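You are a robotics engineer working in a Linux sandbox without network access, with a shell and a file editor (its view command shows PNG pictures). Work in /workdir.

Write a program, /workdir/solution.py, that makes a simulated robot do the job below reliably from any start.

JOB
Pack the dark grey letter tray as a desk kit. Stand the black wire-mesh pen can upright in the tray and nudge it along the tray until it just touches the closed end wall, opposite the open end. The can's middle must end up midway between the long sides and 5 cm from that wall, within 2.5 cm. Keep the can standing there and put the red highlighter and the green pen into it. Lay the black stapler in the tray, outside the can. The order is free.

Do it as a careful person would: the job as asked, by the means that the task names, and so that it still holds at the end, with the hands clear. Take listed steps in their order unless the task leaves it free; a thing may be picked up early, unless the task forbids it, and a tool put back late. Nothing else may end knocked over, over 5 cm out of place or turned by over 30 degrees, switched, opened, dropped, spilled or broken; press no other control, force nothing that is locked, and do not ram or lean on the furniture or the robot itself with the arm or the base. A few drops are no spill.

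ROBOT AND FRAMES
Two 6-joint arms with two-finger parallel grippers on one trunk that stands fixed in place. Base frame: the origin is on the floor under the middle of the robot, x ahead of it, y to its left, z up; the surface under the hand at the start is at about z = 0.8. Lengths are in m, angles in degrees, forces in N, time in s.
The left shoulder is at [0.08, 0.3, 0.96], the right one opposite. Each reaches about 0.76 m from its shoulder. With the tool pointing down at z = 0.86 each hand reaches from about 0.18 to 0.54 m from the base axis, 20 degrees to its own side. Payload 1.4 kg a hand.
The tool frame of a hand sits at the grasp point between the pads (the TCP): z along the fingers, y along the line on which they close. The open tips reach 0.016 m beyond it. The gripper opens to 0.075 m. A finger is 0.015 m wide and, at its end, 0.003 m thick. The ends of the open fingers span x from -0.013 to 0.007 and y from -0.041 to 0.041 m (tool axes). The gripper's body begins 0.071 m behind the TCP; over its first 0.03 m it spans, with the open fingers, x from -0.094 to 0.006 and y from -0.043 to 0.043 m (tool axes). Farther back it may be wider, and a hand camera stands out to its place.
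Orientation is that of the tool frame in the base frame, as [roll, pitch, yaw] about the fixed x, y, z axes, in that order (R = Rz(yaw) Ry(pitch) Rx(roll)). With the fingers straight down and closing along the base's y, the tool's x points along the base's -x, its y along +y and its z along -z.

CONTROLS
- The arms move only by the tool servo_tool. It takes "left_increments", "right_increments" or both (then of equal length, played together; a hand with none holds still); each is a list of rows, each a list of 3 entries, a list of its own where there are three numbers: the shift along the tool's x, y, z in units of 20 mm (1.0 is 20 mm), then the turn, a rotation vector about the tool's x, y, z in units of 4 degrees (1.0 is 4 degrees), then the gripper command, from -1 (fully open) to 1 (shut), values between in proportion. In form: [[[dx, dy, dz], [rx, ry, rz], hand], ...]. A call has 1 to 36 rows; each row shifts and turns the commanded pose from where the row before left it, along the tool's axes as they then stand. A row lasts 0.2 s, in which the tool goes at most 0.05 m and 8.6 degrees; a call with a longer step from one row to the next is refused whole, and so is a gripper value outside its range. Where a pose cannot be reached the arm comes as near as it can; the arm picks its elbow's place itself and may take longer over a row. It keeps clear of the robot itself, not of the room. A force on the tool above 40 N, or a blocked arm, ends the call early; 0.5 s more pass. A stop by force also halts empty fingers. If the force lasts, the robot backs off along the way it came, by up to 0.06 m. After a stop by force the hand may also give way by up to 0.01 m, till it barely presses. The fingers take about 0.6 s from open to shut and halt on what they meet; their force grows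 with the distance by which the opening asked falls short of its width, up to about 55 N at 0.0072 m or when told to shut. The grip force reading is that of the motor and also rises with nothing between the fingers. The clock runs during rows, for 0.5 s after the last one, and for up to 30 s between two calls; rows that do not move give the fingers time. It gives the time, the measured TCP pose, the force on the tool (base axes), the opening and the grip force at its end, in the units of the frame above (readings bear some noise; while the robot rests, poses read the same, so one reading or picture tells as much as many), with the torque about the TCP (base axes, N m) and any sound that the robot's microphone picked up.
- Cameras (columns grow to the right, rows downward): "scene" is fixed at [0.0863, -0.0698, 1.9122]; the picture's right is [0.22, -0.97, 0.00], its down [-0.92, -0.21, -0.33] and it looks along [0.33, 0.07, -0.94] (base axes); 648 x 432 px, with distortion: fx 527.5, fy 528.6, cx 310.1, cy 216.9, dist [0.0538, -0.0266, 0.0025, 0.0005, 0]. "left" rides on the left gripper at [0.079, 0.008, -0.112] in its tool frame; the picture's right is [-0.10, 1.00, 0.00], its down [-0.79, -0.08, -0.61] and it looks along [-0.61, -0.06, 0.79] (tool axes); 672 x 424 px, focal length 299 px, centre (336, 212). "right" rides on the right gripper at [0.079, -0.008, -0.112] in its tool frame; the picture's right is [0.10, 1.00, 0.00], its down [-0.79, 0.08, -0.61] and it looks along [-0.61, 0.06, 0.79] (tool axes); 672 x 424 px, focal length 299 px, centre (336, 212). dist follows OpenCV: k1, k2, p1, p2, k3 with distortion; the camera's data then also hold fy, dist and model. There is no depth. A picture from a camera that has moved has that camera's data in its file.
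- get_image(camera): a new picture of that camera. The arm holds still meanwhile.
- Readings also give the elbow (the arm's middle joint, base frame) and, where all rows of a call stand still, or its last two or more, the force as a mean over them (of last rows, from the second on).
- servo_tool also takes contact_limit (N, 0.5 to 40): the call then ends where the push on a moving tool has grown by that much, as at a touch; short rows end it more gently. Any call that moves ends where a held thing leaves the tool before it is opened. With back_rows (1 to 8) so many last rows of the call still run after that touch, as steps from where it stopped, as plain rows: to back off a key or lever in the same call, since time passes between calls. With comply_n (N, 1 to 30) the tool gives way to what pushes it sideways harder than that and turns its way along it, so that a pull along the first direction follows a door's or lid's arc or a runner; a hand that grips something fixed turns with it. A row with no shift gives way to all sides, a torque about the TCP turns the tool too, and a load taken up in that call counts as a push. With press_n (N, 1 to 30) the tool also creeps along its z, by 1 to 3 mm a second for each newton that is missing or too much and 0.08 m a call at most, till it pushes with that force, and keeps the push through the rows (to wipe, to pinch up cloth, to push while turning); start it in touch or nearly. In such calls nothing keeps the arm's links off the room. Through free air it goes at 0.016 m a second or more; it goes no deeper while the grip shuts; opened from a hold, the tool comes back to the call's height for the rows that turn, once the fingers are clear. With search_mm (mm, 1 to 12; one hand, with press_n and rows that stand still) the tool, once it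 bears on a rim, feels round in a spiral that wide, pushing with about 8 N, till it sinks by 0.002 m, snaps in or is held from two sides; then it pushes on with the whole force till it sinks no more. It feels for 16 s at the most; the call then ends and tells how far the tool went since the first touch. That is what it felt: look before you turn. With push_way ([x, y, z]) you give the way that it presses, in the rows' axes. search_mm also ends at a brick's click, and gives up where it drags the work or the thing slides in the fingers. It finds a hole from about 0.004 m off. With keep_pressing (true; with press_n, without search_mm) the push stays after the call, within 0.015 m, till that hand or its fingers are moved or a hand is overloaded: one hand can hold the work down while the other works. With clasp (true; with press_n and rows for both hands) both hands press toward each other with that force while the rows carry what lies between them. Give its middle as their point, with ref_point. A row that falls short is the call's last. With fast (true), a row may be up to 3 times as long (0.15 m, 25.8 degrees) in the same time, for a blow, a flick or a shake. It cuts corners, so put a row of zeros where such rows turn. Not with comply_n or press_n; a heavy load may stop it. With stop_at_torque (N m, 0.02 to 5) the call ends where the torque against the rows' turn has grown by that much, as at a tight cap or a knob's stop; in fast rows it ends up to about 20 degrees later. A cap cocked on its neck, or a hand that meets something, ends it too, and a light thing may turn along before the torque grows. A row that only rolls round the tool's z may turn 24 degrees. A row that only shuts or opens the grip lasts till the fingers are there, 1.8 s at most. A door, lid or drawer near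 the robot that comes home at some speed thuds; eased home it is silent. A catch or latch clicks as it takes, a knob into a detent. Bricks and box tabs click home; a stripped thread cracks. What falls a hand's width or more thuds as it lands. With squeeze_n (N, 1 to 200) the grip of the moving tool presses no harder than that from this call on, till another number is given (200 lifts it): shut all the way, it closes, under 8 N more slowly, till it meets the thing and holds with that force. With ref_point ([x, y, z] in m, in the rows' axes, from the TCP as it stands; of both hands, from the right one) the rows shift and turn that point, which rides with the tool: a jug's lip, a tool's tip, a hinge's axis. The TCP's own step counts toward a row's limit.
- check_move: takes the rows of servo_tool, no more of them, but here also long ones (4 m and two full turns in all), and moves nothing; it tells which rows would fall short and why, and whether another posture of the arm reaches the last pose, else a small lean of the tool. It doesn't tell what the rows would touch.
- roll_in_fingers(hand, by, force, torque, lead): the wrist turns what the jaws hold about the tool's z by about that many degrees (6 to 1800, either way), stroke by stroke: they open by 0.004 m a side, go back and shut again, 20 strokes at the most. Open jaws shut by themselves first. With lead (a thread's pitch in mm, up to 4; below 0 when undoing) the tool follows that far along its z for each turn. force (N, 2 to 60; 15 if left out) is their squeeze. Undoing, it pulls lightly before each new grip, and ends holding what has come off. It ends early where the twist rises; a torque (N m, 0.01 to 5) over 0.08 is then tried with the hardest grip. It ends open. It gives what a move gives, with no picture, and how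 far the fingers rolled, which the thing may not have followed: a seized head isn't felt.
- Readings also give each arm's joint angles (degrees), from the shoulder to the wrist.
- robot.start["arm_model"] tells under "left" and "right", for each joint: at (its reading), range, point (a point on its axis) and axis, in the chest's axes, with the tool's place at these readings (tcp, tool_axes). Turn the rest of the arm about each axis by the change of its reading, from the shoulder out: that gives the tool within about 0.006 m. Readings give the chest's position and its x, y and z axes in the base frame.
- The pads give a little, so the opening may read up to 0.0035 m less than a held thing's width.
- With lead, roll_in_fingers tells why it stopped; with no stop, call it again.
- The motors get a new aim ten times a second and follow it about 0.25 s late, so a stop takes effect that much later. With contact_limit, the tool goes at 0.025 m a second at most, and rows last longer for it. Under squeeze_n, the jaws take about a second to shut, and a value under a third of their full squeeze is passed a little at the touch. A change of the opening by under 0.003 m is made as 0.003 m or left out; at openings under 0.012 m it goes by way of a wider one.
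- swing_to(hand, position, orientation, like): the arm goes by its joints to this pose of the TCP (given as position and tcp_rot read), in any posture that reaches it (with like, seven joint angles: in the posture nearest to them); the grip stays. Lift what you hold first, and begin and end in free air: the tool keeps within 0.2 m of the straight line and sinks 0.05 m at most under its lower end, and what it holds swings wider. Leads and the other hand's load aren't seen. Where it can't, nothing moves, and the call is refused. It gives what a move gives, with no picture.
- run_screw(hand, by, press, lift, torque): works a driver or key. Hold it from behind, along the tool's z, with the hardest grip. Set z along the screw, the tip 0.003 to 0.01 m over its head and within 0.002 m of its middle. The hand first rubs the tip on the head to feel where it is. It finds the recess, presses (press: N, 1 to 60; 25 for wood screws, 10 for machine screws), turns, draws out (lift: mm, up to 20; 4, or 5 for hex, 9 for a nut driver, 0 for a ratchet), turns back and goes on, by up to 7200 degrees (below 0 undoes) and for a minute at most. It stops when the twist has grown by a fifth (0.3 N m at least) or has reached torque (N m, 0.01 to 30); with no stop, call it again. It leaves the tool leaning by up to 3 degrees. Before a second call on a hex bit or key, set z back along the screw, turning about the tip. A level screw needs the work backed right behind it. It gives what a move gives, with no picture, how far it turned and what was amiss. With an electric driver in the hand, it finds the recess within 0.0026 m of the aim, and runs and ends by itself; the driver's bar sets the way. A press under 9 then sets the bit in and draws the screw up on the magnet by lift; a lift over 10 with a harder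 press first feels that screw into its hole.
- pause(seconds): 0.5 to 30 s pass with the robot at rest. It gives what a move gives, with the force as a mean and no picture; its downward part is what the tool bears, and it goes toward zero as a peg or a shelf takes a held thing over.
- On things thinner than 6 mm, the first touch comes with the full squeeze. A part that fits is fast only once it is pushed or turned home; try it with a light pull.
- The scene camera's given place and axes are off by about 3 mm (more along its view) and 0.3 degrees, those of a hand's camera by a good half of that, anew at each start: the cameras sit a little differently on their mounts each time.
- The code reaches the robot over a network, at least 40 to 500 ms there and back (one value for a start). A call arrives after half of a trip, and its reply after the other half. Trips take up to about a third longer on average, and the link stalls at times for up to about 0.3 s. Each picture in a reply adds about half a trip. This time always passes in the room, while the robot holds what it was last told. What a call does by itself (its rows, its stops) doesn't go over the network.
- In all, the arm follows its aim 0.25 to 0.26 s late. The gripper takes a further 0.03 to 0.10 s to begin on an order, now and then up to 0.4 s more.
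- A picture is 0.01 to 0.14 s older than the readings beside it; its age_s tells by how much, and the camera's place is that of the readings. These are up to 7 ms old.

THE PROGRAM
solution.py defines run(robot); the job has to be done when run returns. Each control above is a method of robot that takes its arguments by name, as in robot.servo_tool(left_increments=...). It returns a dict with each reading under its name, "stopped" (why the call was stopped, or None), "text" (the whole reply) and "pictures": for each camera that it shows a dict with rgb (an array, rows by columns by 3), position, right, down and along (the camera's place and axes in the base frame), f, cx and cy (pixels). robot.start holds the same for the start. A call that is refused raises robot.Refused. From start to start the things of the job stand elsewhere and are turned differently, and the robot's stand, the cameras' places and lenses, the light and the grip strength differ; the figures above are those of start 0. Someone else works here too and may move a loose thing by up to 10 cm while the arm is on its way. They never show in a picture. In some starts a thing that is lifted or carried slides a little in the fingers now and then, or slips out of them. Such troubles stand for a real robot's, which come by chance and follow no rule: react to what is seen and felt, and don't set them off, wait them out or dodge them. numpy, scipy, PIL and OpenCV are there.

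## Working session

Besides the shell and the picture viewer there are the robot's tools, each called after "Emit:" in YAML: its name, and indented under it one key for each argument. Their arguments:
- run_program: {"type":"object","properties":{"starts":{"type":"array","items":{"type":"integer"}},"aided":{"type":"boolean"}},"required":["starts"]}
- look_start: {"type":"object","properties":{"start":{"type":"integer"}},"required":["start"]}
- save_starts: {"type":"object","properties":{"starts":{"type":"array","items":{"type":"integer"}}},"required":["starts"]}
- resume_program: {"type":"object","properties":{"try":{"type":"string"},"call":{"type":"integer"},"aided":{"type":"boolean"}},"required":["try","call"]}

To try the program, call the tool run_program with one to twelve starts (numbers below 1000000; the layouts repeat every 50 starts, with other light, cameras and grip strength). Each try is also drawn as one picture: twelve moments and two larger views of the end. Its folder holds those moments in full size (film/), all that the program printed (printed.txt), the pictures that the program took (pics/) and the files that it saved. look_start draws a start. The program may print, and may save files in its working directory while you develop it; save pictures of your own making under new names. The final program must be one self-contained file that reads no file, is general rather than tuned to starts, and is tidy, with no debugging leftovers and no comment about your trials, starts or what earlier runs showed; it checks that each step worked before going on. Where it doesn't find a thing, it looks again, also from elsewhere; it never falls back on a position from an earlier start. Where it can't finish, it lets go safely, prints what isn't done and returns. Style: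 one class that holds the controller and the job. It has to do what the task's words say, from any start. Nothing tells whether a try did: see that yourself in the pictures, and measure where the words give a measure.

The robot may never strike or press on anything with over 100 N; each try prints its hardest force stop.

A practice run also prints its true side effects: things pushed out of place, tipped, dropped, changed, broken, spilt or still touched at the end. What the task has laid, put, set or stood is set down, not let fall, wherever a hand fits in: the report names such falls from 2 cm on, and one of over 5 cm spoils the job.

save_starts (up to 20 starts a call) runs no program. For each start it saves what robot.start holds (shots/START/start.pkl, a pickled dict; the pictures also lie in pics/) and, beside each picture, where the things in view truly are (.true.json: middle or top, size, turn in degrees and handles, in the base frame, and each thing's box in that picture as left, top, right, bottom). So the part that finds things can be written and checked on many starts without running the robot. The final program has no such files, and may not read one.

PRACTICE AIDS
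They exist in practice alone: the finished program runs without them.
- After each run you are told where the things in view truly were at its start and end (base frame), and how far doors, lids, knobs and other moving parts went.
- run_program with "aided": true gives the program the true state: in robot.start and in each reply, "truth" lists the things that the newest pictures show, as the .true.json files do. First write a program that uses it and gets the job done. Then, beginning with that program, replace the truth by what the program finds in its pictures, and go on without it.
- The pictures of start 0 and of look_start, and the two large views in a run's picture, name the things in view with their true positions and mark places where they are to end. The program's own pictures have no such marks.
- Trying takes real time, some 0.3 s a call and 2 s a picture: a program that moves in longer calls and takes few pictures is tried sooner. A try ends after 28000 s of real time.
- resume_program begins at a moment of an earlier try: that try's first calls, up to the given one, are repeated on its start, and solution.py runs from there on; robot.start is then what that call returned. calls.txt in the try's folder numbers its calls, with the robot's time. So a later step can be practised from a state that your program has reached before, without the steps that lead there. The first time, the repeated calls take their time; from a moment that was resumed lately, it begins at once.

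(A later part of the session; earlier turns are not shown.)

```bash
cd /workdir && cut -c1-230 runs/007_start0/log.txt | grep -v '^SURVEY'
```

```text
   #1 t2 l withdraw n8 at [0.395 0.304 0.958] e[-1.  1. -2.] a0.4 F[ 3. -0. -2.] w0.0749 
   #2 t6 l travel<park n17 at [0.207 0.509 1.039] e[-0. -1.  1.] a0.6 F[3. 0. 2.] w0.0749 
   #3 t9 r withdraw n8 at [ 0.395 -0.297  0.958] e[-0.  0. -2.] a0.5 F[-1. -1. -3.] w0.0749 
   #4 t14 r travel<park n20 at [ 0.206 -0.51   1.039] e[-1. -1.  1.] a0.8 F[ 3. -3.  4.] w0.0749 
 see tray ('0.67', '[-3. -4.  0.] +0') 
 see can ('0.50', '[-1. -0. -0.] +36') 
 see stapler ('0.89', '[ 0. -2.  0.] -1') 
 see highlighter ('0.68', '[-2. -0.  0.] -1') 
 see pen ('0.74', '[ 1. -0. -0.] +0') 
PLAN can right 1.5 stand [ 0.484 -0.065  0.8  ]
   #7 t30 r travel<calibrate n47 at [0.383 0.2   0.947] e[1. 1. 2.] a0.7 F[ -4. -13.  -3.] w0.0749 
 calib [(array([0., 0., 0., 0., 0., 0.]), array([0., 0., 0.])), (array([ 1.2, -0.3,  0.2, -0.6, -0.5,  1.4]), array([-0.3, -0.1, -1.5]))] tray [ 1. -2.  0.] +0
   #9 t34 r travel<calibrate n13 at [ 0.517 -0.028  0.963] e[ 4. -1. -1.] a0.4 F[ 1.  1. -1.] w0.0749 
 calib [(array([0., 0., 0., 0., 0., 0.]), array([0., 0., 0.])), (array([ 0. , -0.3,  0.2, -1.9,  1.1, -0.3]), array([-0.5,  0.1, -5.7]))] tray [6. 1. 0.] +1
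   #11 t37 r travel<calibrate n8 at [0.447 0.113 0.963] e[ 0. -0.  1.] a0.4 F[4. 2. 1.] w0.0749 
 calib [(array([0., 0., 0., 0., 0., 0.]), array([0., 0., 0.])), (array([-0.1, -0.3,  0.4, -2.1,  1.1, -0.4]), array([-0.4,  0.1, -5.3]))] tray [7. 1. 0.] +1
   #13 t42 r travel<pick n14 at [ 0.565 -0.166  0.974] e[ 1. -0. -4.] a0.4 F[13.  3.  3.] w0.0521 
  refine can 0.40 seen 0.82 [10. -3.  0.] +36
 inspect can before [10.  5. -0.] +36 after [10. -3.  0.] +36
   #15 t44 r travel<pick n2 at [ 0.575 -0.17   0.985] e[ 1. -1.  7.] a0.9 F[-4.  0. -1.] w0.0521 
   #16 t46 r descend n6 at [ 0.579 -0.171  0.93 ] e[ 1. -3. -0.] a0.4 F[4. 1. 2.] w0.0521 
   #17 t47 r settle<descend n2 at [ 0.577 -0.166  0.926] e[-1.  3. -4.] a0.5 F[6. 0. 0.] w0.0521 
   #18 t48 r settle<descend n2 at [ 0.576 -0.169  0.927] e[-1. -1. -2.] a0.5 F[ 2. -0. -2.] w0.0521 
   #19 t49 r settle<descend n2 at [ 0.578 -0.169  0.931] e[ 0. -1.  2.] a0.2 F[-1.  0. -2.] w0.0521 
   #20 t52 r descend n8 at [ 0.58  -0.168  0.893] e[1. 0. 5.] a0.7 F[6. 2. 1.] w0.0521 
   #21 t55 r jaws<pick<move n2 at [ 0.58  -0.168  0.892] e[1. 0. 4.] a0.5 F[-5. -2.  0.] w0.0043 
   #22 t58 r withdraw n9 at [ 0.573 -0.168  0.98 ] e[-1.  1.  2.] a0.5 F[7. 2. 1.] w0.0036 held-err [10.  5. -1.] tilt 5 foot 0.884 
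   #23 t61 r travel<approach n12 at [ 0.46  -0.036  0.979] e[-1. -0. -4.] a0.9 F[9. 5. 2.] w0.0036 held-err [ 9.  5. -2.] tilt 4 foot 0.885 
   #24 t63 r descend n6 at [ 0.459 -0.037  0.933] e[-1. -0. -2.] a0.8 F[-0. -0. -1.] w0.0036 held-err [ 8.  5. -2.] tilt 4 foot 0.839 
   #25 t64 r settle<descend n2 at [ 0.458 -0.036  0.932] e[-3.  1. -2.] a0.3 F[6. 3. 0.] w0.0036 held-err [ 8.  5. -2.] tilt 5 foot 0.838 
   #26 t65 r settle<descend n2 at [ 0.46  -0.038  0.934] e[-1. -2. -1.] a0.6 F[-7. -4. -4.] w0.0036 held-err [ 9.  4. -2.] tilt 4 foot 0.84 
   #27 t66 r settle<descend n2 at [ 0.462 -0.036  0.937] e[1. 0. 2.] a0.4 F[-2. -2. -3.] w0.0036 held-err [ 8.  5. -2.] tilt 5 foot 0.842 
   #28 t69 r descend n9 at [ 0.462 -0.035  0.894] e[1. 1. 5.] a0.8 F[0. 1. 2.] w0.0036 held-err [ 8.  5. -2.] tilt 5 foot 0.799 
 release can {'centre': [0.478, -0.069, 0.852], 'yaw': -18.0, 'tilt': 5, 'foot_top_z': [0.799, 0.906]}
   #29 t70 r jaws<release<release n2 at [ 0.462 -0.035  0.893] e[1. 1. 4.] a0.8 F[-3. -3. -0.] w0.0356 
   #30 t73 r withdraw n9 at [ 0.463 -0.034  0.984] e[3. 2. 5.] a1.5 F[-8. -6. -4.] w0.0356 
 released can {'centre': [0.48, -0.068, 0.849], 'yaw': -16.0, 'tilt': 0, 'foot_top_z': [0.8, 0.898]}
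   #33 t83 r travel<park n37 at [ 0.21  -0.511  1.044] e[ 3. -1.  6.] a2.0 F[ 3. -1.  2.] w0.0356 
 see tray ('0.67', '[7. 1. 0.] +1') 
 see can ('0.49', '[11.  3. -0.] +16') 
 see stapler ('0.88', '[11.  2. -0.] -1') 
 see highlighter ('0.68', '[10.  4.  0.] -0') 
 see pen ('0.74', '[12.  4. -0.] +0') 
PLAN can left 0.0 stand None
   #35 t92 l travel<calibrate n24 at [0.443 0.037 1.016] e[-2.  0.  0.] a0.2 F[ 1.  1. -0.] w0.0749 
 calib [(array([ 0.4, -0.3, -0.8, -0.5, -1.8, -0.2]), array([-0.2,  0.5,  0.5])), (array([ 0.1, -0.3,  0.4, -2.1,  1.1, -0.4]), array([-0.3,  0. , -5.7]))] tray [6. 1. 0.] +1
   #37 t96 l travel<calibrate n12 at [0.46  0.066 1.002] e[ 0. -0. -2.] a0.3 F[-5.  5. -4.] w0.0749 
 calib [(array([ 0.8, -0.3, -0.4, -0.9, -2.1,  0.5]), array([-2.7,  1. , -0.3])), (array([-0.1, -0.3,  0.4, -2.2,  1.1, -0.4]), array([-0.3,  0.1, -5.3]))] tray [8. 0. 0.] +1
   #39 t101 l travel<calibrate n12 at [0.444 0.036 1.014] e[-0.  0. -1.] a0.5 F[ 6. -5.  4.] w0.0749 
 calib [(array([ 0.9, -0.2, -0.4, -1.1, -2.2,  0.9]), array([-2.6,  0.9, -1. ])), (array([-0.1, -0.3,  0.4, -2.2,  1.1, -0.4]), array([-0.3,  0.1, -5.2]))] tray [8. 0. 0.] +1
   #41 t105 l travel<pick n11 at [ 0.496 -0.026  0.98 ] e[ 1. -2.  2.] a0.4 F[-6.  5. -3.] w0.0521 
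  refine can 0.43 seen 0.83 [12. -7. -0.] +16
 inspect can before [11.  3. -0.] +16 after [12. -7. -0.] +16
   #43 t107 l travel<pick n4 at [ 0.486 -0.029  0.976] e[ 2. -1. -2.] a0.2 F[ 6. -5.  2.] w0.0521 
   #44 t109 l descend n6 at [ 0.493 -0.036  0.933] e[-1. -0.  3.] a0.3 F[-3.  2. -0.] w0.0521 
   #45 t110 l settle<descend n2 at [ 0.494 -0.036  0.928] e[ 1. -0. -1.] a0.4 F[-4.  2. -0.] w0.0521 
   #46 t112 l descend n8 at [ 0.495 -0.038  0.891] e[-1. -0.  3.] a0.6 F[ 1. -0.  1.] w0.0521 
   #47 t115 l jaws<pick<move n2 at [ 0.495 -0.038  0.892] e[-1.  0.  4.] a0.5 F[-2.  2. -0.] w0.0000 
   #48 t116 l jaws<pick<move n2 at [ 0.495 -0.037  0.887] e[-1.  0. -1.] a0.5 F[ 3. -3.  1.] w0.0518 
   #49 t119 l withdraw n7 at [ 0.489 -0.032  0.953] e[ 0.  1. -7.] a0.8 F[ 7. -6.  3.] w0.0518 
   #50 t126 l travel<park n29 at [0.206 0.509 1.036] e[-1. -1. -2.] a0.5 F[2. 2. 2.] w0.0518 
 see tray ('0.66', '[8. 0. 0.] +1') 
 see can ('0.50', '[10.  4. -0.] +15') 
 see stapler ('0.89', '[12.  2.  0.] -1') 
 see highlighter ('0.68', '[10.  4. -0.] -0') 
 see pen ('0.74', '[12.  4.  0.] +0') 
PLAN can left 0.1 stand None
   #52 t137 l travel<pick n30 at [ 0.572 -0.011  0.976] e[-1.  1. -0.] a0.4 F[-2.  2. -1.] w0.0518 
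  refine can 0.36 seen 0.72 [12. -8. -0.] +15
 inspect can before [10.  4. -0.] +15 after [12. -8. -0.] +15
   #54 t139 l travel<pick n5 at [ 0.526 -0.077  0.975] e[-1.  0. -1.] a0.4 F[-4.  2. -1.] w0.0518 
  refine can 0.52 seen 0.56 [15. -6. -0.] +15
 inspect can before [12. -8. -0.] +15 after [15. -6. -0.] +15
   #56 t141 l travel<pick n2 at [ 0.525 -0.073  0.97 ] e[ 0. -0. -6.] a0.6 F[ 7. -7.  2.] w0.0518 
   #57 t143 l descend n6 at [ 0.535 -0.078  0.93 ] e[0. 1. 2.] a0.4 F[-7.  5. -1.] w0.0518 
   #58 t144 l settle<descend n2 at [ 0.533 -0.08   0.922] e[-1. -1. -6.] a0.3 F[-1.  1. -1.] w0.0518 
   #59 t145 l settle<descend n2 at [ 0.534 -0.08   0.929] e[0. 0. 1.] a0.1 F[-12.   9.  -3.] w0.0518 
   #60 t147 l descend n8 at [ 0.539 -0.082  0.894] e[ 2. -0.  8.] a1.0 F[ 3. -2.  1.] w0.0518 
   #61 t151 l jaws<pick<move n2 at [ 0.539 -0.082  0.892] e[ 2. -1.  7.] a1.1 F[-2.  1. -0.] w0.0050 
   #62 t153 l withdraw n9 at [ 0.524 -0.071  0.966] e[ -1.   2. -10.] a1.8 F[ 7. -6.  1.] w0.0050 held-err [11. -2. -4.] tilt 10 foot 0.87 
   #63 t158 l travel<approach n18 at [0.601 0.194 0.987] e[-2.  1. -1.] a0.6 F[ 3. -1.  2.] w0.0036 held-err [ 2.  1. -3.] tilt 8 foot 0.89 
   #64 t160 l descend n6 at [0.6   0.195 0.931] e[-3.  1. -9.] a1.7 F[ 7. -2.  1.] w0.0036 held-err [ 3.  0. -2.] tilt 7 foot 0.833 
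   #65 t161 l settle<descend n2 at [0.601 0.194 0.938] e[-2.  0. -2.] a0.5 F[ 2. -1. -2.] w0.0036 held-err [ 3. -1. -2.] tilt 9 foot 0.84 
   #66 t162 l settle<descend n2 at [0.604 0.193 0.944] e[ 1. -1.  4.] a0.6 F[-5.  1. -3.] w0.0036 held-err [ 3.  1. -2.] tilt 9 foot 0.847 
   #67 t163 l settle<descend n2 at [0.604 0.194 0.941] e[1. 1. 2.] a0.5 F[ 8. -2.  3.] w0.0036 held-err [ 3.  0. -2.] tilt 9 foot 0.844 
   #68 t166 l descend n9 at [0.606 0.192 0.9  ] e[ 2. -2.  7.] a0.8 F[ 0. -1.  3.] w0.0036 held-err [ 3. -1. -3.] tilt 9 foot 0.803 
 release can {'centre': [0.61, 0.229, 0.859], 'yaw': 10.0, 'tilt': 9, 'foot_top_z': [0.803, 0.914]}
   #69 t167 l jaws<release<release n2 at [0.606 0.191 0.901] e[ 3. -2.  7.] a1.0 F[ 2. -1.  2.] w0.0356 
   #70 t170 l withdraw n9 at [0.606 0.191 0.992] e[ 3. -2.  9.] a1.4 F[-7.  3. -4.] w0.0356 
 released can {'centre': [0.612, 0.229, 0.853], 'yaw': 10.0, 'tilt': 0, 'foot_top_z': [0.804, 0.902]}
   #72 t176 l travel<park n24 at [0.208 0.51  1.043] e[1. 0. 5.] a1.3 F[2. 2. 3.] w0.0356 
 see tray ('0.67', '[ 8.  0. -0.] +1') 
 see can ('0.24', '[-171.  266.   -4.] -10') WRONG
 see stapler ('0.89', '[12.  2. -0.] -1') 
 see highlighter ('0.68', '[10.  4. -0.] -0') 
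 see pen ('0.74', '[13.  4. -0.] +0') 
NUDGE from [ 0.054 -0.002  0.004]
   #75 t187 l travel<approach n37 at [0.598 0.171 0.955] e[ 2. -2.  7.] a1.1 F[-6.  3. -0.] w0.0587 
   #76 t189 l descend n5 at [0.599 0.171 0.924] e[ 3. -3.  9.] a1.6 F[ 0. -1.  2.] w0.0587 
   #77 t190 l settle<descend n2 at [0.594 0.175 0.911] e[-2.  1. -4.] a0.8 F[-4.  0.  0.] w0.0587 
   #78 t192 l settle<descend n2 at [0.596 0.174 0.914] e[ 0. -0. -1.] a0.3 F[ 2.  0. -0.] w0.0587 
   #79 t194 l descend n6 at [0.598 0.173 0.891] e[ 2. -1.  5.] a0.7 F[-0. -0.  1.] w0.0587 
   #80 t195 l settle<nudge n2 at [0.596 0.173 0.886] e[ 0. -0.  0.] a0.3 F[ 4. -1.  1.] w0.0587 
   #81 t201 l nudge n28 at [0.609 0.257 0.881] e[-2. -4. -5.] a0.9 F[ 3. -2. -2.] w0.0587 
   #82 t202 l settle<nudge n2 at [0.611 0.262 0.885] e[-0.  1. -1.] a0.6 F[ 1. -2. -1.] w0.0587 
   #83 t203 l settle<nudge n2 at [0.611 0.261 0.886] e[-0.  1. -0.] a0.2 F[ 4. -0. -0.] w0.0587 
   #84 t205 l withdraw n2 at [0.608 0.252 0.886] e[-0.  3.  0.] a0.6 F[ 5. -1. -1.] w0.0587 
   #85 t207 l withdraw n6 at [0.608 0.252 0.946] e[-1.  2. -1.] a0.6 F[-0.  0. -2.] w0.0587 
 push left 0.5 w 0.059 [-18.  35.  94.  11.   6.  83.] [0.599 0.189 0.886]
   #87 t216 l travel<park n38 at [0.204 0.51  1.045] e[-3. -0.  6.] a1.0 F[ 2. -2.  2.] w0.0587 
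 see tray ('0.66', '[ 8. -0. -0.] +1') 
 see can ('0.24', '[-182.  199.   -4.] -10') WRONG
 see stapler ('0.89', '[12.  2.  0.] -1') 
 see highlighter ('0.68', '[10.  4.  0.] -0') 
 see pen ('0.74', '[13.  4.  0.] +0') 
PLAN stapler left 0.4 stand None
   #89 t225 l travel<pick n31 at [0.36  0.208 0.932] e[0. 2. 1.] a0.5 F[-2.  0.  0.] w0.0696 
  refine stapler 0.78 seen 0.79 [11. -5.  0.] -0
 inspect stapler before [12.  2.  0.] -1 after [11. -5.  0.] -0
   #91 t227 l travel<pick n2 at [0.359 0.202 0.932] e[-0.  3.  1.] a0.7 F[-2.  0. -0.] w0.0696 
   #92 t229 l descend n6 at [0.36  0.201 0.886] e[1. 2. 3.] a0.7 F[2. 1. 2.] w0.0696 
   #93 t230 l settle<descend n2 at [0.36  0.198 0.883] e[ 1. -1.  0.] a0.2 F[-2.  1.  2.] w0.0696 
   #94 t232 l descend n8 at [0.359 0.201 0.841] e[-0.  1.  0.] a0.4 F[-0. -1.  3.] w0.0696 
   #95 t235 l jaws<pick<move n2 at [0.359 0.201 0.839] e[-1.  2. -2.] a0.2 F[-2. -0.  0.] w0.0350 
   #96 t237 l withdraw n9 at [0.355 0.202 0.923] e[-4.  3. -8.] a1.6 F[-0.  0. -5.] w0.0350 held-err [ 9. -3. -1.] tilt 2 foot 0.881 
   #97 t242 l travel<approach n16 at [0.582 0.189 0.925] e[ -5.   6. -10.] a2.4 F[ 8. -4.  0.] w0.0350 held-err [9. 1. 0.] tilt 3 foot 0.879 
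   #98 t244 l descend n6 at [0.588 0.188 0.881] e[-6.  6. -7.] a1.8 F[-12.   2.  -3.] w0.0350 held-err [10.  1.  0.] tilt 0 foot 0.839 
   #99 t245 l settle<descend n2 at [0.595 0.18  0.878] e[ 1. -2. -9.] a0.3 F[-10.   4.  -4.] w0.0350 held-err [ 9. -2.  1.] tilt 1 foot 0.835 
   #100 t246 l settle<descend n2 at [0.593 0.183 0.892] e[-1.  2.  4.] a0.2 F[11. -5. -2.] w0.0350 held-err [10.  2.  2.] tilt 1 foot 0.848 
   #101 t247 l settle<descend n2 at [0.594 0.181 0.887] e[-0. -1.  0.] a0.1 F[-2.  0. -4.] w0.0350 held-err [10. -0.  0.] tilt 1 foot 0.844 
   #102 t250 l descend n8 at [0.597 0.181 0.846] e[1. 0. 5.] a0.2 F[-8.  2. -2.] w0.0350 held-err [11.  0.  1.] tilt 0 foot 0.804 
 release stapler {'centre': [0.592, 0.18, 0.82], 'yaw': -14.0, 'tilt': 0, 'foot_top_z': [0.804, 0.836]}
   #103 t252 l jaws<release<release n2 at [0.596 0.181 0.846] e[-0. -1.  4.] a0.2 F[1. 0. 0.] w0.0578 
   #104 t254 l withdraw n9 at [0.594 0.182 0.939] e[ 7. -1.  8.] a2.0 F[-0. -1. -2.] w0.0578 
 released stapler {'centre': [0.592, 0.18, 0.82], 'yaw': -14.0, 'tilt': 0, 'foot_top_z': [0.804, 0.836]}
   #106 t262 l travel<park n28 at [0.207 0.512 1.049] e[ 0.  2. 11.] a2.0 F[ 2. -0.  1.] w0.0578 
 see tray ('0.66', '[ 8. -0.  0.] +1') 
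 see can ('0.24', '[-182.  199.   -4.] -10') WRONG
 see stapler ('0.64', '[-84. 294.  -4.] -73') WRONG
 see highlighter ('0.68', '[10.  4.  0.] -0') 
 see pen ('0.74', '[13.  4. -0.] +0') 
PLAN highlighter right 2.6 stand [ 0.38  -0.078  0.8  ]
   #108 t270 r travel<pick n22 at [ 0.455 -0.134  0.893] e[3. 2. 7.] a1.4 F[-3. -1.  0.] w0.0416 
  refine highlighter 0.65 seen 1.00 [6. 2. 0.] +1
 inspect highlighter before [10.  4.  0.] -0 after [6. 2. 0.] +1
   #110 t272 r travel<pick n2 at [ 0.451 -0.136  0.888] e[4. 2. 2.] a0.9 F[ 6.  2. -1.] w0.0416 
   #111 t274 r descend n5 at [ 0.452 -0.135  0.856] e[5. 3. 8.] a1.5 F[ 1. -0.  2.] w0.0416 
   #112 t275 r settle<descend n2 at [ 0.446 -0.14   0.846] e[-1. -2. -2.] a0.2 F[-3.  0.  1.] w0.0416 
   #113 t276 r settle<descend n2 at [ 0.447 -0.137  0.849] e[-0.  1.  0.] a0.2 F[-6. -3. -0.] w0.0416 
   #114 t278 r descend n7 at [ 0.448 -0.138  0.815] e[ 1. -0.  2.] a0.3 F[-2.  0.  2.] w0.0416 
   #115 t281 r jaws<pick<move n2 at [ 0.446 -0.139  0.815] e[-1. -1.  2.] a0.4 F[-5. -2.  2.] w0.0152 
   #116 t283 r withdraw n7 at [ 0.448 -0.139  0.879] e[ 1. -1. -4.] a0.4 F[ 2.  1. -2.] w0.0152 held-err [7. 2. 1.] tilt 2 foot 0.863 
   #117 t288 r travel<approach n21 at [ 0.379 -0.079  0.882] e[-1. -1. -3.] a0.6 F[ 2.  2. -0.] w0.0152 held-err [7. 1. 1.] tilt 2 foot 0.866 
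   #118 t290 r descend n5 at [ 0.381 -0.077  0.848] e[1. 1. 0.] a0.5 F[3. 2. 1.] w0.0152 held-err [7. 1. 0.] tilt 2 foot 0.832 
   #119 t292 r descend n7 at [ 0.38  -0.079  0.815] e[-0. -0.  4.] a0.3 F[0. 0. 3.] w0.0152 held-err [ 7.  0. -1.] tilt 2 foot 0.8 
 release highlighter {'centre': [0.373, -0.079, 0.809], 'yaw': -146.0, 'tilt': 2, 'foot_top_z': [0.8, 0.817]}
   #120 t293 r jaws<release<release n2 at [ 0.384 -0.084  0.815] e[ 4. -6.  4.] a1.4 F[3. 0. 4.] w0.0360 
   #121 t295 r withdraw n7 at [ 0.381 -0.081  0.877] e[ 1. -3. -4.] a1.3 F[ 1.  0. -2.] w0.0360 
 released highlighter {'centre': [0.373, -0.079, 0.809], 'yaw': -146.0, 'tilt': 0, 'foot_top_z': [0.8, 0.817]}
   #123 t298 r withdraw n8 at [ 0.377 -0.082  0.958] e[ 1. -1. -2.] a1.0 F[ 5.  3. -0.] w0.0360 
   #124 t305 r travel<park n29 at [ 0.205 -0.509  1.039] e[-2.  1.  0.] a1.3 F[ 2. -2.  3.] w0.0360 
 see tray ('0.66', '[ 8. -0.  0.] +1') 
 see can ('0.23', '[-182.  198.   -4.] -10') WRONG
 see stapler ('0.64', '[-84. 294.  -4.] -72') WRONG
 see highlighter ('0.62', '[10.  3. -0.] +0') 
 see pen ('0.74', '[13.  4.  0.] +0') 
PLAN highlighter left 1.0 stand None
   #127 t319 l travel<pick n50 at [ 0.343 -0.108  0.897] e[ 3. -9. 11.] a2.7 F[ 1. -1.  1.] w0.0422 
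  refine highlighter 0.63 seen 1.00 [ 7. -4.  0.] -0
 inspect highlighter before [10.  3. -0.] +0 after [ 7. -4.  0.] -0
   #129 t321 l travel<pick n2 at [ 0.339 -0.113  0.897] e[ 3. -6. 11.] a2.1 F[-1.  8. -0.] w0.0422 
   #130 t322 l descend n5 at [ 0.341 -0.118  0.86 ] e[ 3. -8. 11.] a2.7 F[1. 0. 2.] w0.0422 
   #131 t324 l settle<descend n2 at [ 0.338 -0.109  0.848] e[ 0.  1. -1.] a0.5 F[ 0. -2.  1.] w0.0422 
   #132 t326 l descend n7 at [ 0.339 -0.113  0.824] e[ 0. -2. 10.] a1.0 F[-0. -4.  5.] w0.0422 
   #133 t328 l jaws<pick<move n2 at [ 0.338 -0.111  0.823] e[-1. -0. 10.] a0.8 F[-2.  0.  4.] w0.0162 
   #134 t331 l withdraw n7 at [ 0.334 -0.106  0.874] e[ -2.   1. -10.] a1.3 F[ 1. -2. -1.] w0.0158 held-err [ 5. -5.  2.] tilt 1 foot 0.848 
   #136 t340 l travel<approach n38 at [0.628 0.295 1.034] e[ 2. -0. -4.] a0.7 F[-0. -0.  2.] w0.0158 held-err [13.  0.  7.] tilt 85 foot 0.914 
   #137 t341 l settle<put n2 at [0.627 0.297 1.034] e[ 1.  1. -3.] a0.4 F[9. 1. 2.] w0.0158 held-err [13.  1.  8.] tilt 85 foot 0.914 
   #138 t342 l settle<put n2 at [0.625 0.295 1.036] e[-1. -0. -1.] a0.4 F[-6. -1. -4.] w0.0158 held-err [13.  1.  8.] tilt 85 foot 0.916 
   #139 t345 l descend n8 at [0.62  0.296 0.982] e[-0. -1.  6.] a0.4 F[ 0. -0.  2.] w0.0158 held-err [14.  1.  7.] tilt 86 foot 0.863 
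   #140 t346 l settle<descend n2 at [0.62  0.297 0.976] e[ 0. -0.  0.] a0.1 F[ 1. -1.  1.] w0.0158 held-err [14.  1.  6.] tilt 85 foot 0.857 
   #141 t349 l descend n10 at [0.617 0.299 0.926] e[2. 0. 5.] a0.9 F[ 0. -1.  4.] w0.0158 held-err [14.  1.  7.] tilt 86 foot 0.808 
 release highlighter {'centre': [0.613, 0.296, 0.869], 'yaw': -20.0, 'tilt': 86, 'foot_top_z': [0.808, 0.931]}
   #142 t350 l jaws<release<release n2 at [0.616 0.299 0.923] e[1. 0. 2.] a0.5 F[-0. -0.  2.] w0.0360 
   #143 t352 l withdraw n7 at [0.622 0.295 0.985] e[ 1. -2. -4.] a0.4 F[-2.  1. -4.] w0.0360 
 released highlighter {'centre': [0.608, 0.298, 0.869], 'yaw': 165.0, 'tilt': 91, 'foot_top_z': [0.808, 0.93]}
   #145 t359 l travel<park n25 at [0.206 0.511 1.037] e[-1.  1. -1.] a0.8 F[1. 0. 3.] w0.0360 
 see tray ('0.66', '[ 8. -0. -0.] +1') 
 see can ('0.23', '[-182.  199.   -4.] -10') WRONG
 see stapler ('0.65', '[-84. 294.  -4.] -73') WRONG
 see pen ('0.74', '[13.  4. -0.] +0') 
PLAN pen left 0.5 stand None
   #148 t370 l travel<pick n41 at [0.356 0.086 0.885] e[ 1. -1. -2.] a0.3 F[-1.  0.  2.] w0.0360 
  refine pen 0.70 seen 0.94 [ 9. -3. -0.] +0
 inspect pen before [13.  4. -0.] +0 after [ 9. -3. -0.] +0
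   #150 t372 l travel<pick n2 at [0.352 0.08  0.885] e[ 1. -1. -2.] a0.2 F[ 3. -1. -2.] w0.0360 
   #151 t374 l descend n5 at [0.352 0.079 0.85 ] e[ 0. -1.  0.] a0.5 F[-1.  1.  2.] w0.0360 
   #152 t376 l descend n7 at [0.352 0.08  0.82 ] e[0. 0. 6.] a0.7 F[-0.  1.  5.] w0.0360 
   #153 t378 l jaws<pick<move n2 at [0.352 0.08  0.819] e[ 1. -0.  6.] a1.2 F[-2.  2.  5.] w0.0112 
   #154 t381 l withdraw n7 at [0.351 0.082 0.882] e[-1.  1. -2.] a1.0 F[ 0.  0. -3.] w0.0112 held-err [ 9. -3.  2.] tilt 1 foot 0.86 
   #156 t392 l travel<approach n48 at [0.608 0.297 1.054] e[ 0.  4. -2.] a0.6 F[1. 0. 3.] w0.0099 held-err [11.  3.  4.] tilt 91 foot 0.919 
   #157 t393 l settle<put n2 at [0.607 0.292 1.054] e[-0. -1. -2.] a0.3 F[ 2.  1. -1.] w0.0099 held-err [11. -1.  5.] tilt 91 foot 0.919 
   #158 t394 l settle<put n2 at [0.608 0.293 1.056] e[ 0.  0. -0.] a0.2 F[-2.  0. -2.] w0.0099 held-err [11.  0.  5.] tilt 91 foot 0.921 
   #159 t397 l descend n8 at [0.608 0.294 0.997] e[ 0. -0.  2.] a0.3 F[ 0. -0.  2.] w0.0099 held-err [11.  1.  4.] tilt 91 foot 0.862 
   #160 t398 l settle<descend n2 at [0.608 0.294 0.996] e[-0. -0.  1.] a0.3 F[4. 0. 2.] w0.0099 held-err [12.  1.  4.] tilt 91 foot 0.861 
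   #161 t401 l descend n10 at [0.609 0.295 0.942] e[ 1. -0.  3.] a0.3 F[-4. -1.  2.] w0.0099 held-err [12.  2.  4.] tilt 92 foot 0.808 
 release pen {'centre': [0.612, 0.294, 0.879], 'yaw': 16.0, 'tilt': 92, 'foot_top_z': [0.808, 0.95]}
   #162 t402 l jaws<release<release n2 at [0.609 0.295 0.942] e[ 1. -0.  2.] a0.3 F[-2. -1.  1.] w0.0297 
   #163 t404 l withdraw n7 at [0.608 0.293 1.004] e[-0. -1. -5.] a0.7 F[-0. -0. -3.] w0.0297 
 released pen {'centre': [0.599, 0.29, 0.877], 'yaw': 16.0, 'tilt': 103, 'foot_top_z': [0.807, 0.947]}
   #165 t411 l travel<park n24 at [0.207 0.509 1.038] e[-0. -1.  0.] a0.5 F[ 2. -0. -0.] w0.0297 
 see tray ('0.64', '[ 8. -0.  0.] +1') 
 see can ('0.24', '[-182.  198.   -4.] -10') WRONG
 see stapler ('0.64', '[-84. 294.  -4.] -73') WRONG
```

View /workdir/runs/007_start0/film.png

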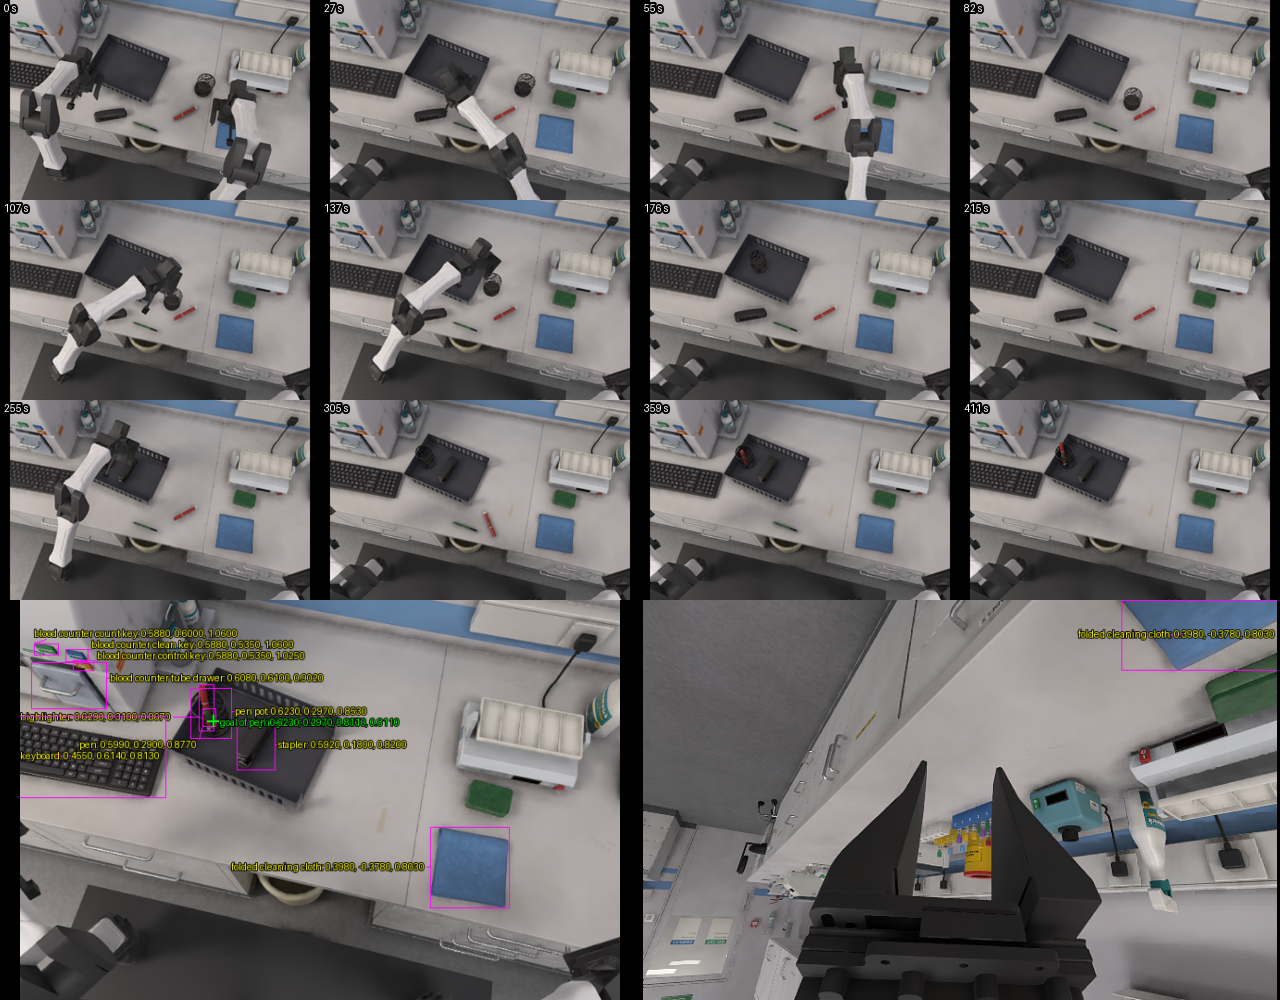

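```bash
cd /workdir && for s in 1 3; do echo == $s; cut -c1-200 runs/007_start$s/log.txt | grep -v '^SURVEY' | grep -v 'settle<\|travel<park' | head -$([ $s = 1 ] && echo 75 || echo 22); done
```

```text
== 1
   #1 t2 l withdraw n7 at [0.398 0.299 0.958] e[-1.  0. -2.] a0.3 F[-1.  0. -2.] w0.0750 
   #3 t9 r withdraw n8 at [ 0.395 -0.302  0.958] e[-2.  0. -3.] a0.5 F[ 0. -1. -2.] w0.0750 
 see tray ('0.79', '[-3. -0. -0.] -0') 
 see can ('0.55', '[-2. -0. -0.] -151') 
 see stapler ('0.80', '[-4.  4. -0.] -0') 
 see highlighter ('0.62', '[-15.  -2.  -0.] +180') 
 see pen ('0.75', '[-3.  4. -0.] +0') 
PLAN can right 0.4 stand None
   #7 t29 r travel<calibrate n43 at [0.494 0.114 0.94 ] e[2. 2. 5.] a0.9 F[5. 5. 2.] w0.0750 
 calib [(array([0., 0., 0., 0., 0., 0.]), array([0., 0., 0.])), (array([-0.6,  0.4, -0.1, -1.6,  0.6,  0.5]), array([-0. , -0.1,  0.8]))] tray [-5. -0. -0.] -0
   #9 t34 r travel<calibrate n12 at [ 0.554 -0.081  0.953] e[-2. -1. -2.] a0.7 F[7. 3. 1.] w0.0750 
 calib [(array([0., 0., 0., 0., 0., 0.]), array([0., 0., 0.])), (array([-0.6, -0.5,  0.9, -1.9,  1.1,  0.8]), array([ 0.3, -0.2,  2.1]))] tray [ 0.  3. -0.] -1
   #11 t40 r travel<calibrate n24 at [ 0.513 -0.07   1.062] e[ 1. -1. -5.] a0.6 F[5. 2. 4.] w0.0750 
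 calib [(array([0., 0., 0., 0., 0., 0.]), array([0., 0., 0.])), (array([-1. , -1. ,  1.6, -2. ,  1.4,  0.1]), array([ 0.5, -2. ,  0.5]))] tray [-1. -3. -0.] -0
   #13 t45 r travel<pick n15 at [ 0.684 -0.216  0.972] e[-2. -1. -2.] a0.7 F[-16.  -2.  -4.] w0.0520 
  refine can 0.66 seen 0.64 [ 6. -9. -0.] -151
 inspect can before [ 1. -2. -0.] -151 after [ 6. -9. -0.] -151
   #15 t47 r travel<pick n2 at [ 0.688 -0.223  0.977] e[-2. -1.  2.] a0.1 F[-3. -1. -0.] w0.0520 
   #16 t50 r descend n6 at [ 0.695 -0.223  0.93 ] e[-2. -1.  4.] a0.2 F[-1. -1.  1.] w0.0520 
   #18 t53 r descend n8 at [ 0.699 -0.22   0.885] e[-0.  1.  1.] a0.7 F[4. 0. 1.] w0.0520 
   #19 t56 r jaws<pick<move n2 at [ 0.7   -0.221  0.885] e[1. 0. 0.] a0.9 F[8. 1. 1.] w0.0080 
   #20 t59 r withdraw n9 at [ 0.685 -0.223  0.955] e[ -5.  -1. -20.] a2.3 F[13.  2.  1.] w0.0080 held-err [ 8. -6. -0.] tilt 4 foot 0.867 
   #21 t63 r travel<approach n17 at [ 0.596 -0.012  0.963] e[ -5.  -3. -16.] a2.7 F[ 9.  5. -0.] w0.0080 held-err [ 8. -3.  1.] tilt 19 foot 0.865 
   #22 t66 r descend n7 at [0.619 0.003 0.922] e[ -5.  -1. -10.] a1.7 F[ 4.  1. -1.] w0.0080 held-err [11. -4.  1.] tilt 3 foot 0.833 
   #25 t71 r descend n8 at [0.631 0.009 0.892] e[1. 1. 6.] a0.9 F[4. 3. 0.] w0.0080 held-err [11. -3.  1.] tilt 1 foot 0.804 
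 release can {'centre': [0.607, 0.046, 0.854], 'yaw': 174.0, 'tilt': 1, 'foot_top_z': [0.804, 0.903]}
   #26 t72 r jaws<release<release n2 at [0.632 0.009 0.892] e[2. 1. 7.] a1.0 F[-2. -1. -1.] w0.0360 
   #27 t75 r withdraw n9 at [ 0.613 -0.001  0.988] e[ 3.  2. 12.] a2.1 F[5. 2. 0.] w0.0360 
 released can {'centre': [0.607, 0.048, 0.853], 'yaw': 173.0, 'tilt': 0, 'foot_top_z': [0.804, 0.902]}
 see tray ('0.80', '[-1. -3.  0.] -0') 
 see can ('0.31', '[-153.  425.   -4.] -173') WRONG
 see stapler ('0.80', '[-3.  0.  0.] -0') 
 see highlighter ('0.62', '[-11.  -6.   0.] -180') 
 see pen ('0.74', '[-1.  0.  0.] +1') 
NUDGE from [ 0.064 -0.007  0.004]
   #32 t96 l travel<calibrate n28 at [0.584 0.138 0.968] e[1. 1. 1.] a0.3 F[-11.   1.  -3.] w0.0750 
 calib [(array([ 0.6, -0.4, -0.4,  2.2,  0.4, -2.8]), array([ 0.2,  0.4, -0. ])), (array([-1. , -1.1,  1.7, -1.9,  1.4,  0.1]), array([ 0.5, -1.9,  0.5]))] tray [-2. -3.  0.] -0
   #34 t102 l travel<calibrate n20 at [ 0.485 -0.015  0.952] e[-1.  0.  2.] a0.1 F[-5.  7. -3.] w0.0750 
 calib [(array([ 0.8,  0.1, -0.4,  2.1, -0.5, -1.2]), array([0.8, 0.3, 0.2])), (array([-1. , -1.1,  1.7, -1.9,  1.4,  0.1]), array([ 0.5, -1.8,  0.5]))] tray [-2. -3.  0.] -0
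   #36 t107 l travel<calibrate n13 at [0.535 0.087 1.007] e[ 0.  0. -7.] a0.4 F[ 2. -2.  2.] w0.0750 
 calib [(array([ 0.4,  0.5, -1.5,  3.1, -0.5, -0.9]), array([1.9, 0.6, 6.9])), (array([-1. , -1. ,  1.5, -1.9,  1.3,  0.4]), array([ 0.6, -2.7,  0.4]))] tray [ 0. -2.  0.] -1
 see tray ('0.80', '[ 0. -2.  0.] -0') 
 see can ('0.27', '[-84. 404.  -4.] -173') WRONG
 see stapler ('0.80', '[-1.  2. -0.] -0') 
 see highlighter ('0.62', '[-12.  -4.  -0.] +180') 
 see pen ('0.75', '[-0.  2.  0.] +0') 
NUDGE from [ 0.065 -0.006  0.004]
   #40 t124 l travel<approach n31 at [0.652 0.067 0.95 ] e[-1.  2.  2.] a0.2 F[-10.   4.  -2.] w0.0570 
   #41 t126 l descend n5 at [0.657 0.064 0.921] e[0. 1. 4.] a0.6 F[-1. -0.  2.] w0.0570 
   #44 t131 l descend n5 at [0.657 0.064 0.891] e[-0.  1.  2.] a0.3 F[ 3. -1.  2.] w0.0570 
   #47 t140 l nudge n25 at [0.585 0.052 0.89 ] e[ 5. -0.  1.] a1.0 F[ 6. -1.  1.] w0.0570 
   #49 t142 l withdraw n2 at [0.588 0.053 0.89 ] e[-5. -1. -1.] a1.1 F[-7.  1. -1.] w0.0570 
   #50 t144 l withdraw n6 at [0.587 0.055 0.941] e[-5.  1. -8.] a1.8 F[ 0. -1. -2.] w0.0570 
 push left 0.9 w 0.057 [-18.  58.  50.  31.  -6. -46.] [0.642 0.061 0.889]
 see tray ('0.80', '[-0. -2.  0.] -1') 
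 see can ('0.26', '[-5. -7. -4.] -161') 
 see stapler ('0.79', '[-1.  2.  0.] -0') 
 see highlighter ('0.62', '[-12.  -4.   0.] +180') 
 see pen ('0.74', '[-0.  2.  0.] +0') 
PLAN stapler left 1.8 stand None
   #53 t159 l travel<pick n24 at [0.417 0.256 0.933] e[-5.  0. -0.] a1.7 F[-3.  2. -0.] w0.0700 
  refine stapler 0.38 seen 0.50 [ 2. 14.  0.] +3
 inspect stapler before [-1.  2.  0.] -0 after [-1.  2.  0.] -0
 see tray ('0.80', '[-0. -2.  0.] -0') 
 see can ('0.26', '[-5. -7. -4.] -161') 
 see stapler ('0.80', '[-1.  2.  0.] -0') 
 see highlighter ('0.62', '[-12.  -4.  -0.] +180') 
 see pen ('0.74', '[-0.  2. -0.] +0') 
PLAN stapler left 1.8 stand None
   #57 t174 l travel<pick n24 at [0.416 0.257 0.932] e[-6.  1. -1.] a2.2 F[-3.  3. -0.] w0.0700 
  refine stapler 0.41 seen 0.50 [ 3. 13.  0.] +2
 inspect stapler before [-1.  2.  0.] -0 after [-1.  2.  0.] -0
 see tray ('0.80', '[-0. -2.  0.] -1') 
 see can ('0.27', '[-5. -7. -4.] -161') 
 see stapler ('0.80', '[-1.  2. -0.] -0') 
== 3
   #1 t2 l withdraw n7 at [0.396 0.3   0.96 ] e[-1. -0. -1.] a0.4 F[-2. -1. -3.] w0.0750 
   #3 t8 r withdraw n8 at [ 0.397 -0.3    0.959] e[-1. -0. -1.] a0.4 F[-2.  1. -3.] w0.0750 
 see tray ('0.73', '[-4. -7.  0.] -1') 
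 see can ('0.49', '[-3. -4. -0.] +89') 
 see stapler ('0.96', '[ 1. -3. -0.] -0') 
 see highlighter ('0.65', '[ 3.  4. -0.] +180') 
 see pen ('0.73', '[-3. -2. -0.] +0') 
PLAN can left 1.5 stand None
   #6 t22 l travel<calibrate n25 at [0.493 0.197 1.009] e[-1.  1.  0.] a0.2 F[ 4. -2.  2.] w0.0750 
 calib [(array([-0.9, -0.5, -0.3,  0.7,  1.1,  0.5]), array([-0.1,  0.1, -1. ])), (array([-0., -0.,  0.,  0.,  0., -0.]), array([ 0., -0.,  0.]))] tray [-1. -6.  0.] -1
   #8 t28 l travel<calibrate n22 at [0.495 0.042 1.008] e[-0. -0.  1.] a0.3 F[-2.  1. -2.] w0.0750 
 calib [(array([-1.2, -0.7,  0.1,  0.6,  1.4,  0.2]), array([-0.9,  1.1, -0.2])), (array([-0., -0.,  0.,  0., -0.,  0.]), array([-0.,  0.,  0.]))] tray [ 3. -7.  0.] -1
   #10 t34 l travel<calibrate n24 at [0.549 0.25  1.085] e[2. 0. 3.] a0.9 F[-0. -0. -0.] w0.0750 
 calib [(array([-1.6, -1.8,  1.5,  0.8,  1.1, -0.7]), array([0.5, 1.1, 2.3])), (array([-0.,  0.,  0.,  0.,  0.,  0.]), array([-0.,  0., -0.]))] tray [-5. -9.  0.] -0
   #12 t39 l travel<pick n18 at [0.7   0.024 0.98 ] e[ 1. -2.  4.] a0.6 F[-13.   7.  -1.] w0.0520 
  refine can 0.05 seen 0.10 [-22.   3.  -0.] +89
 inspect can before [-3. -7. -0.] +89 after [-3. -7. -0.] +89
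 see tray ('0.73', '[-5. -9. -0.] -0') 
 see can ('0.49', '[-3. -7.  0.] +89') 
 see stapler ('0.96', '[-2. -8.  0.] +0') 
 see highlighter ('0.65', '[3. 0. 0.] -180') 
 see pen ('0.73', '[-3. -7. -0.] +1') 
```

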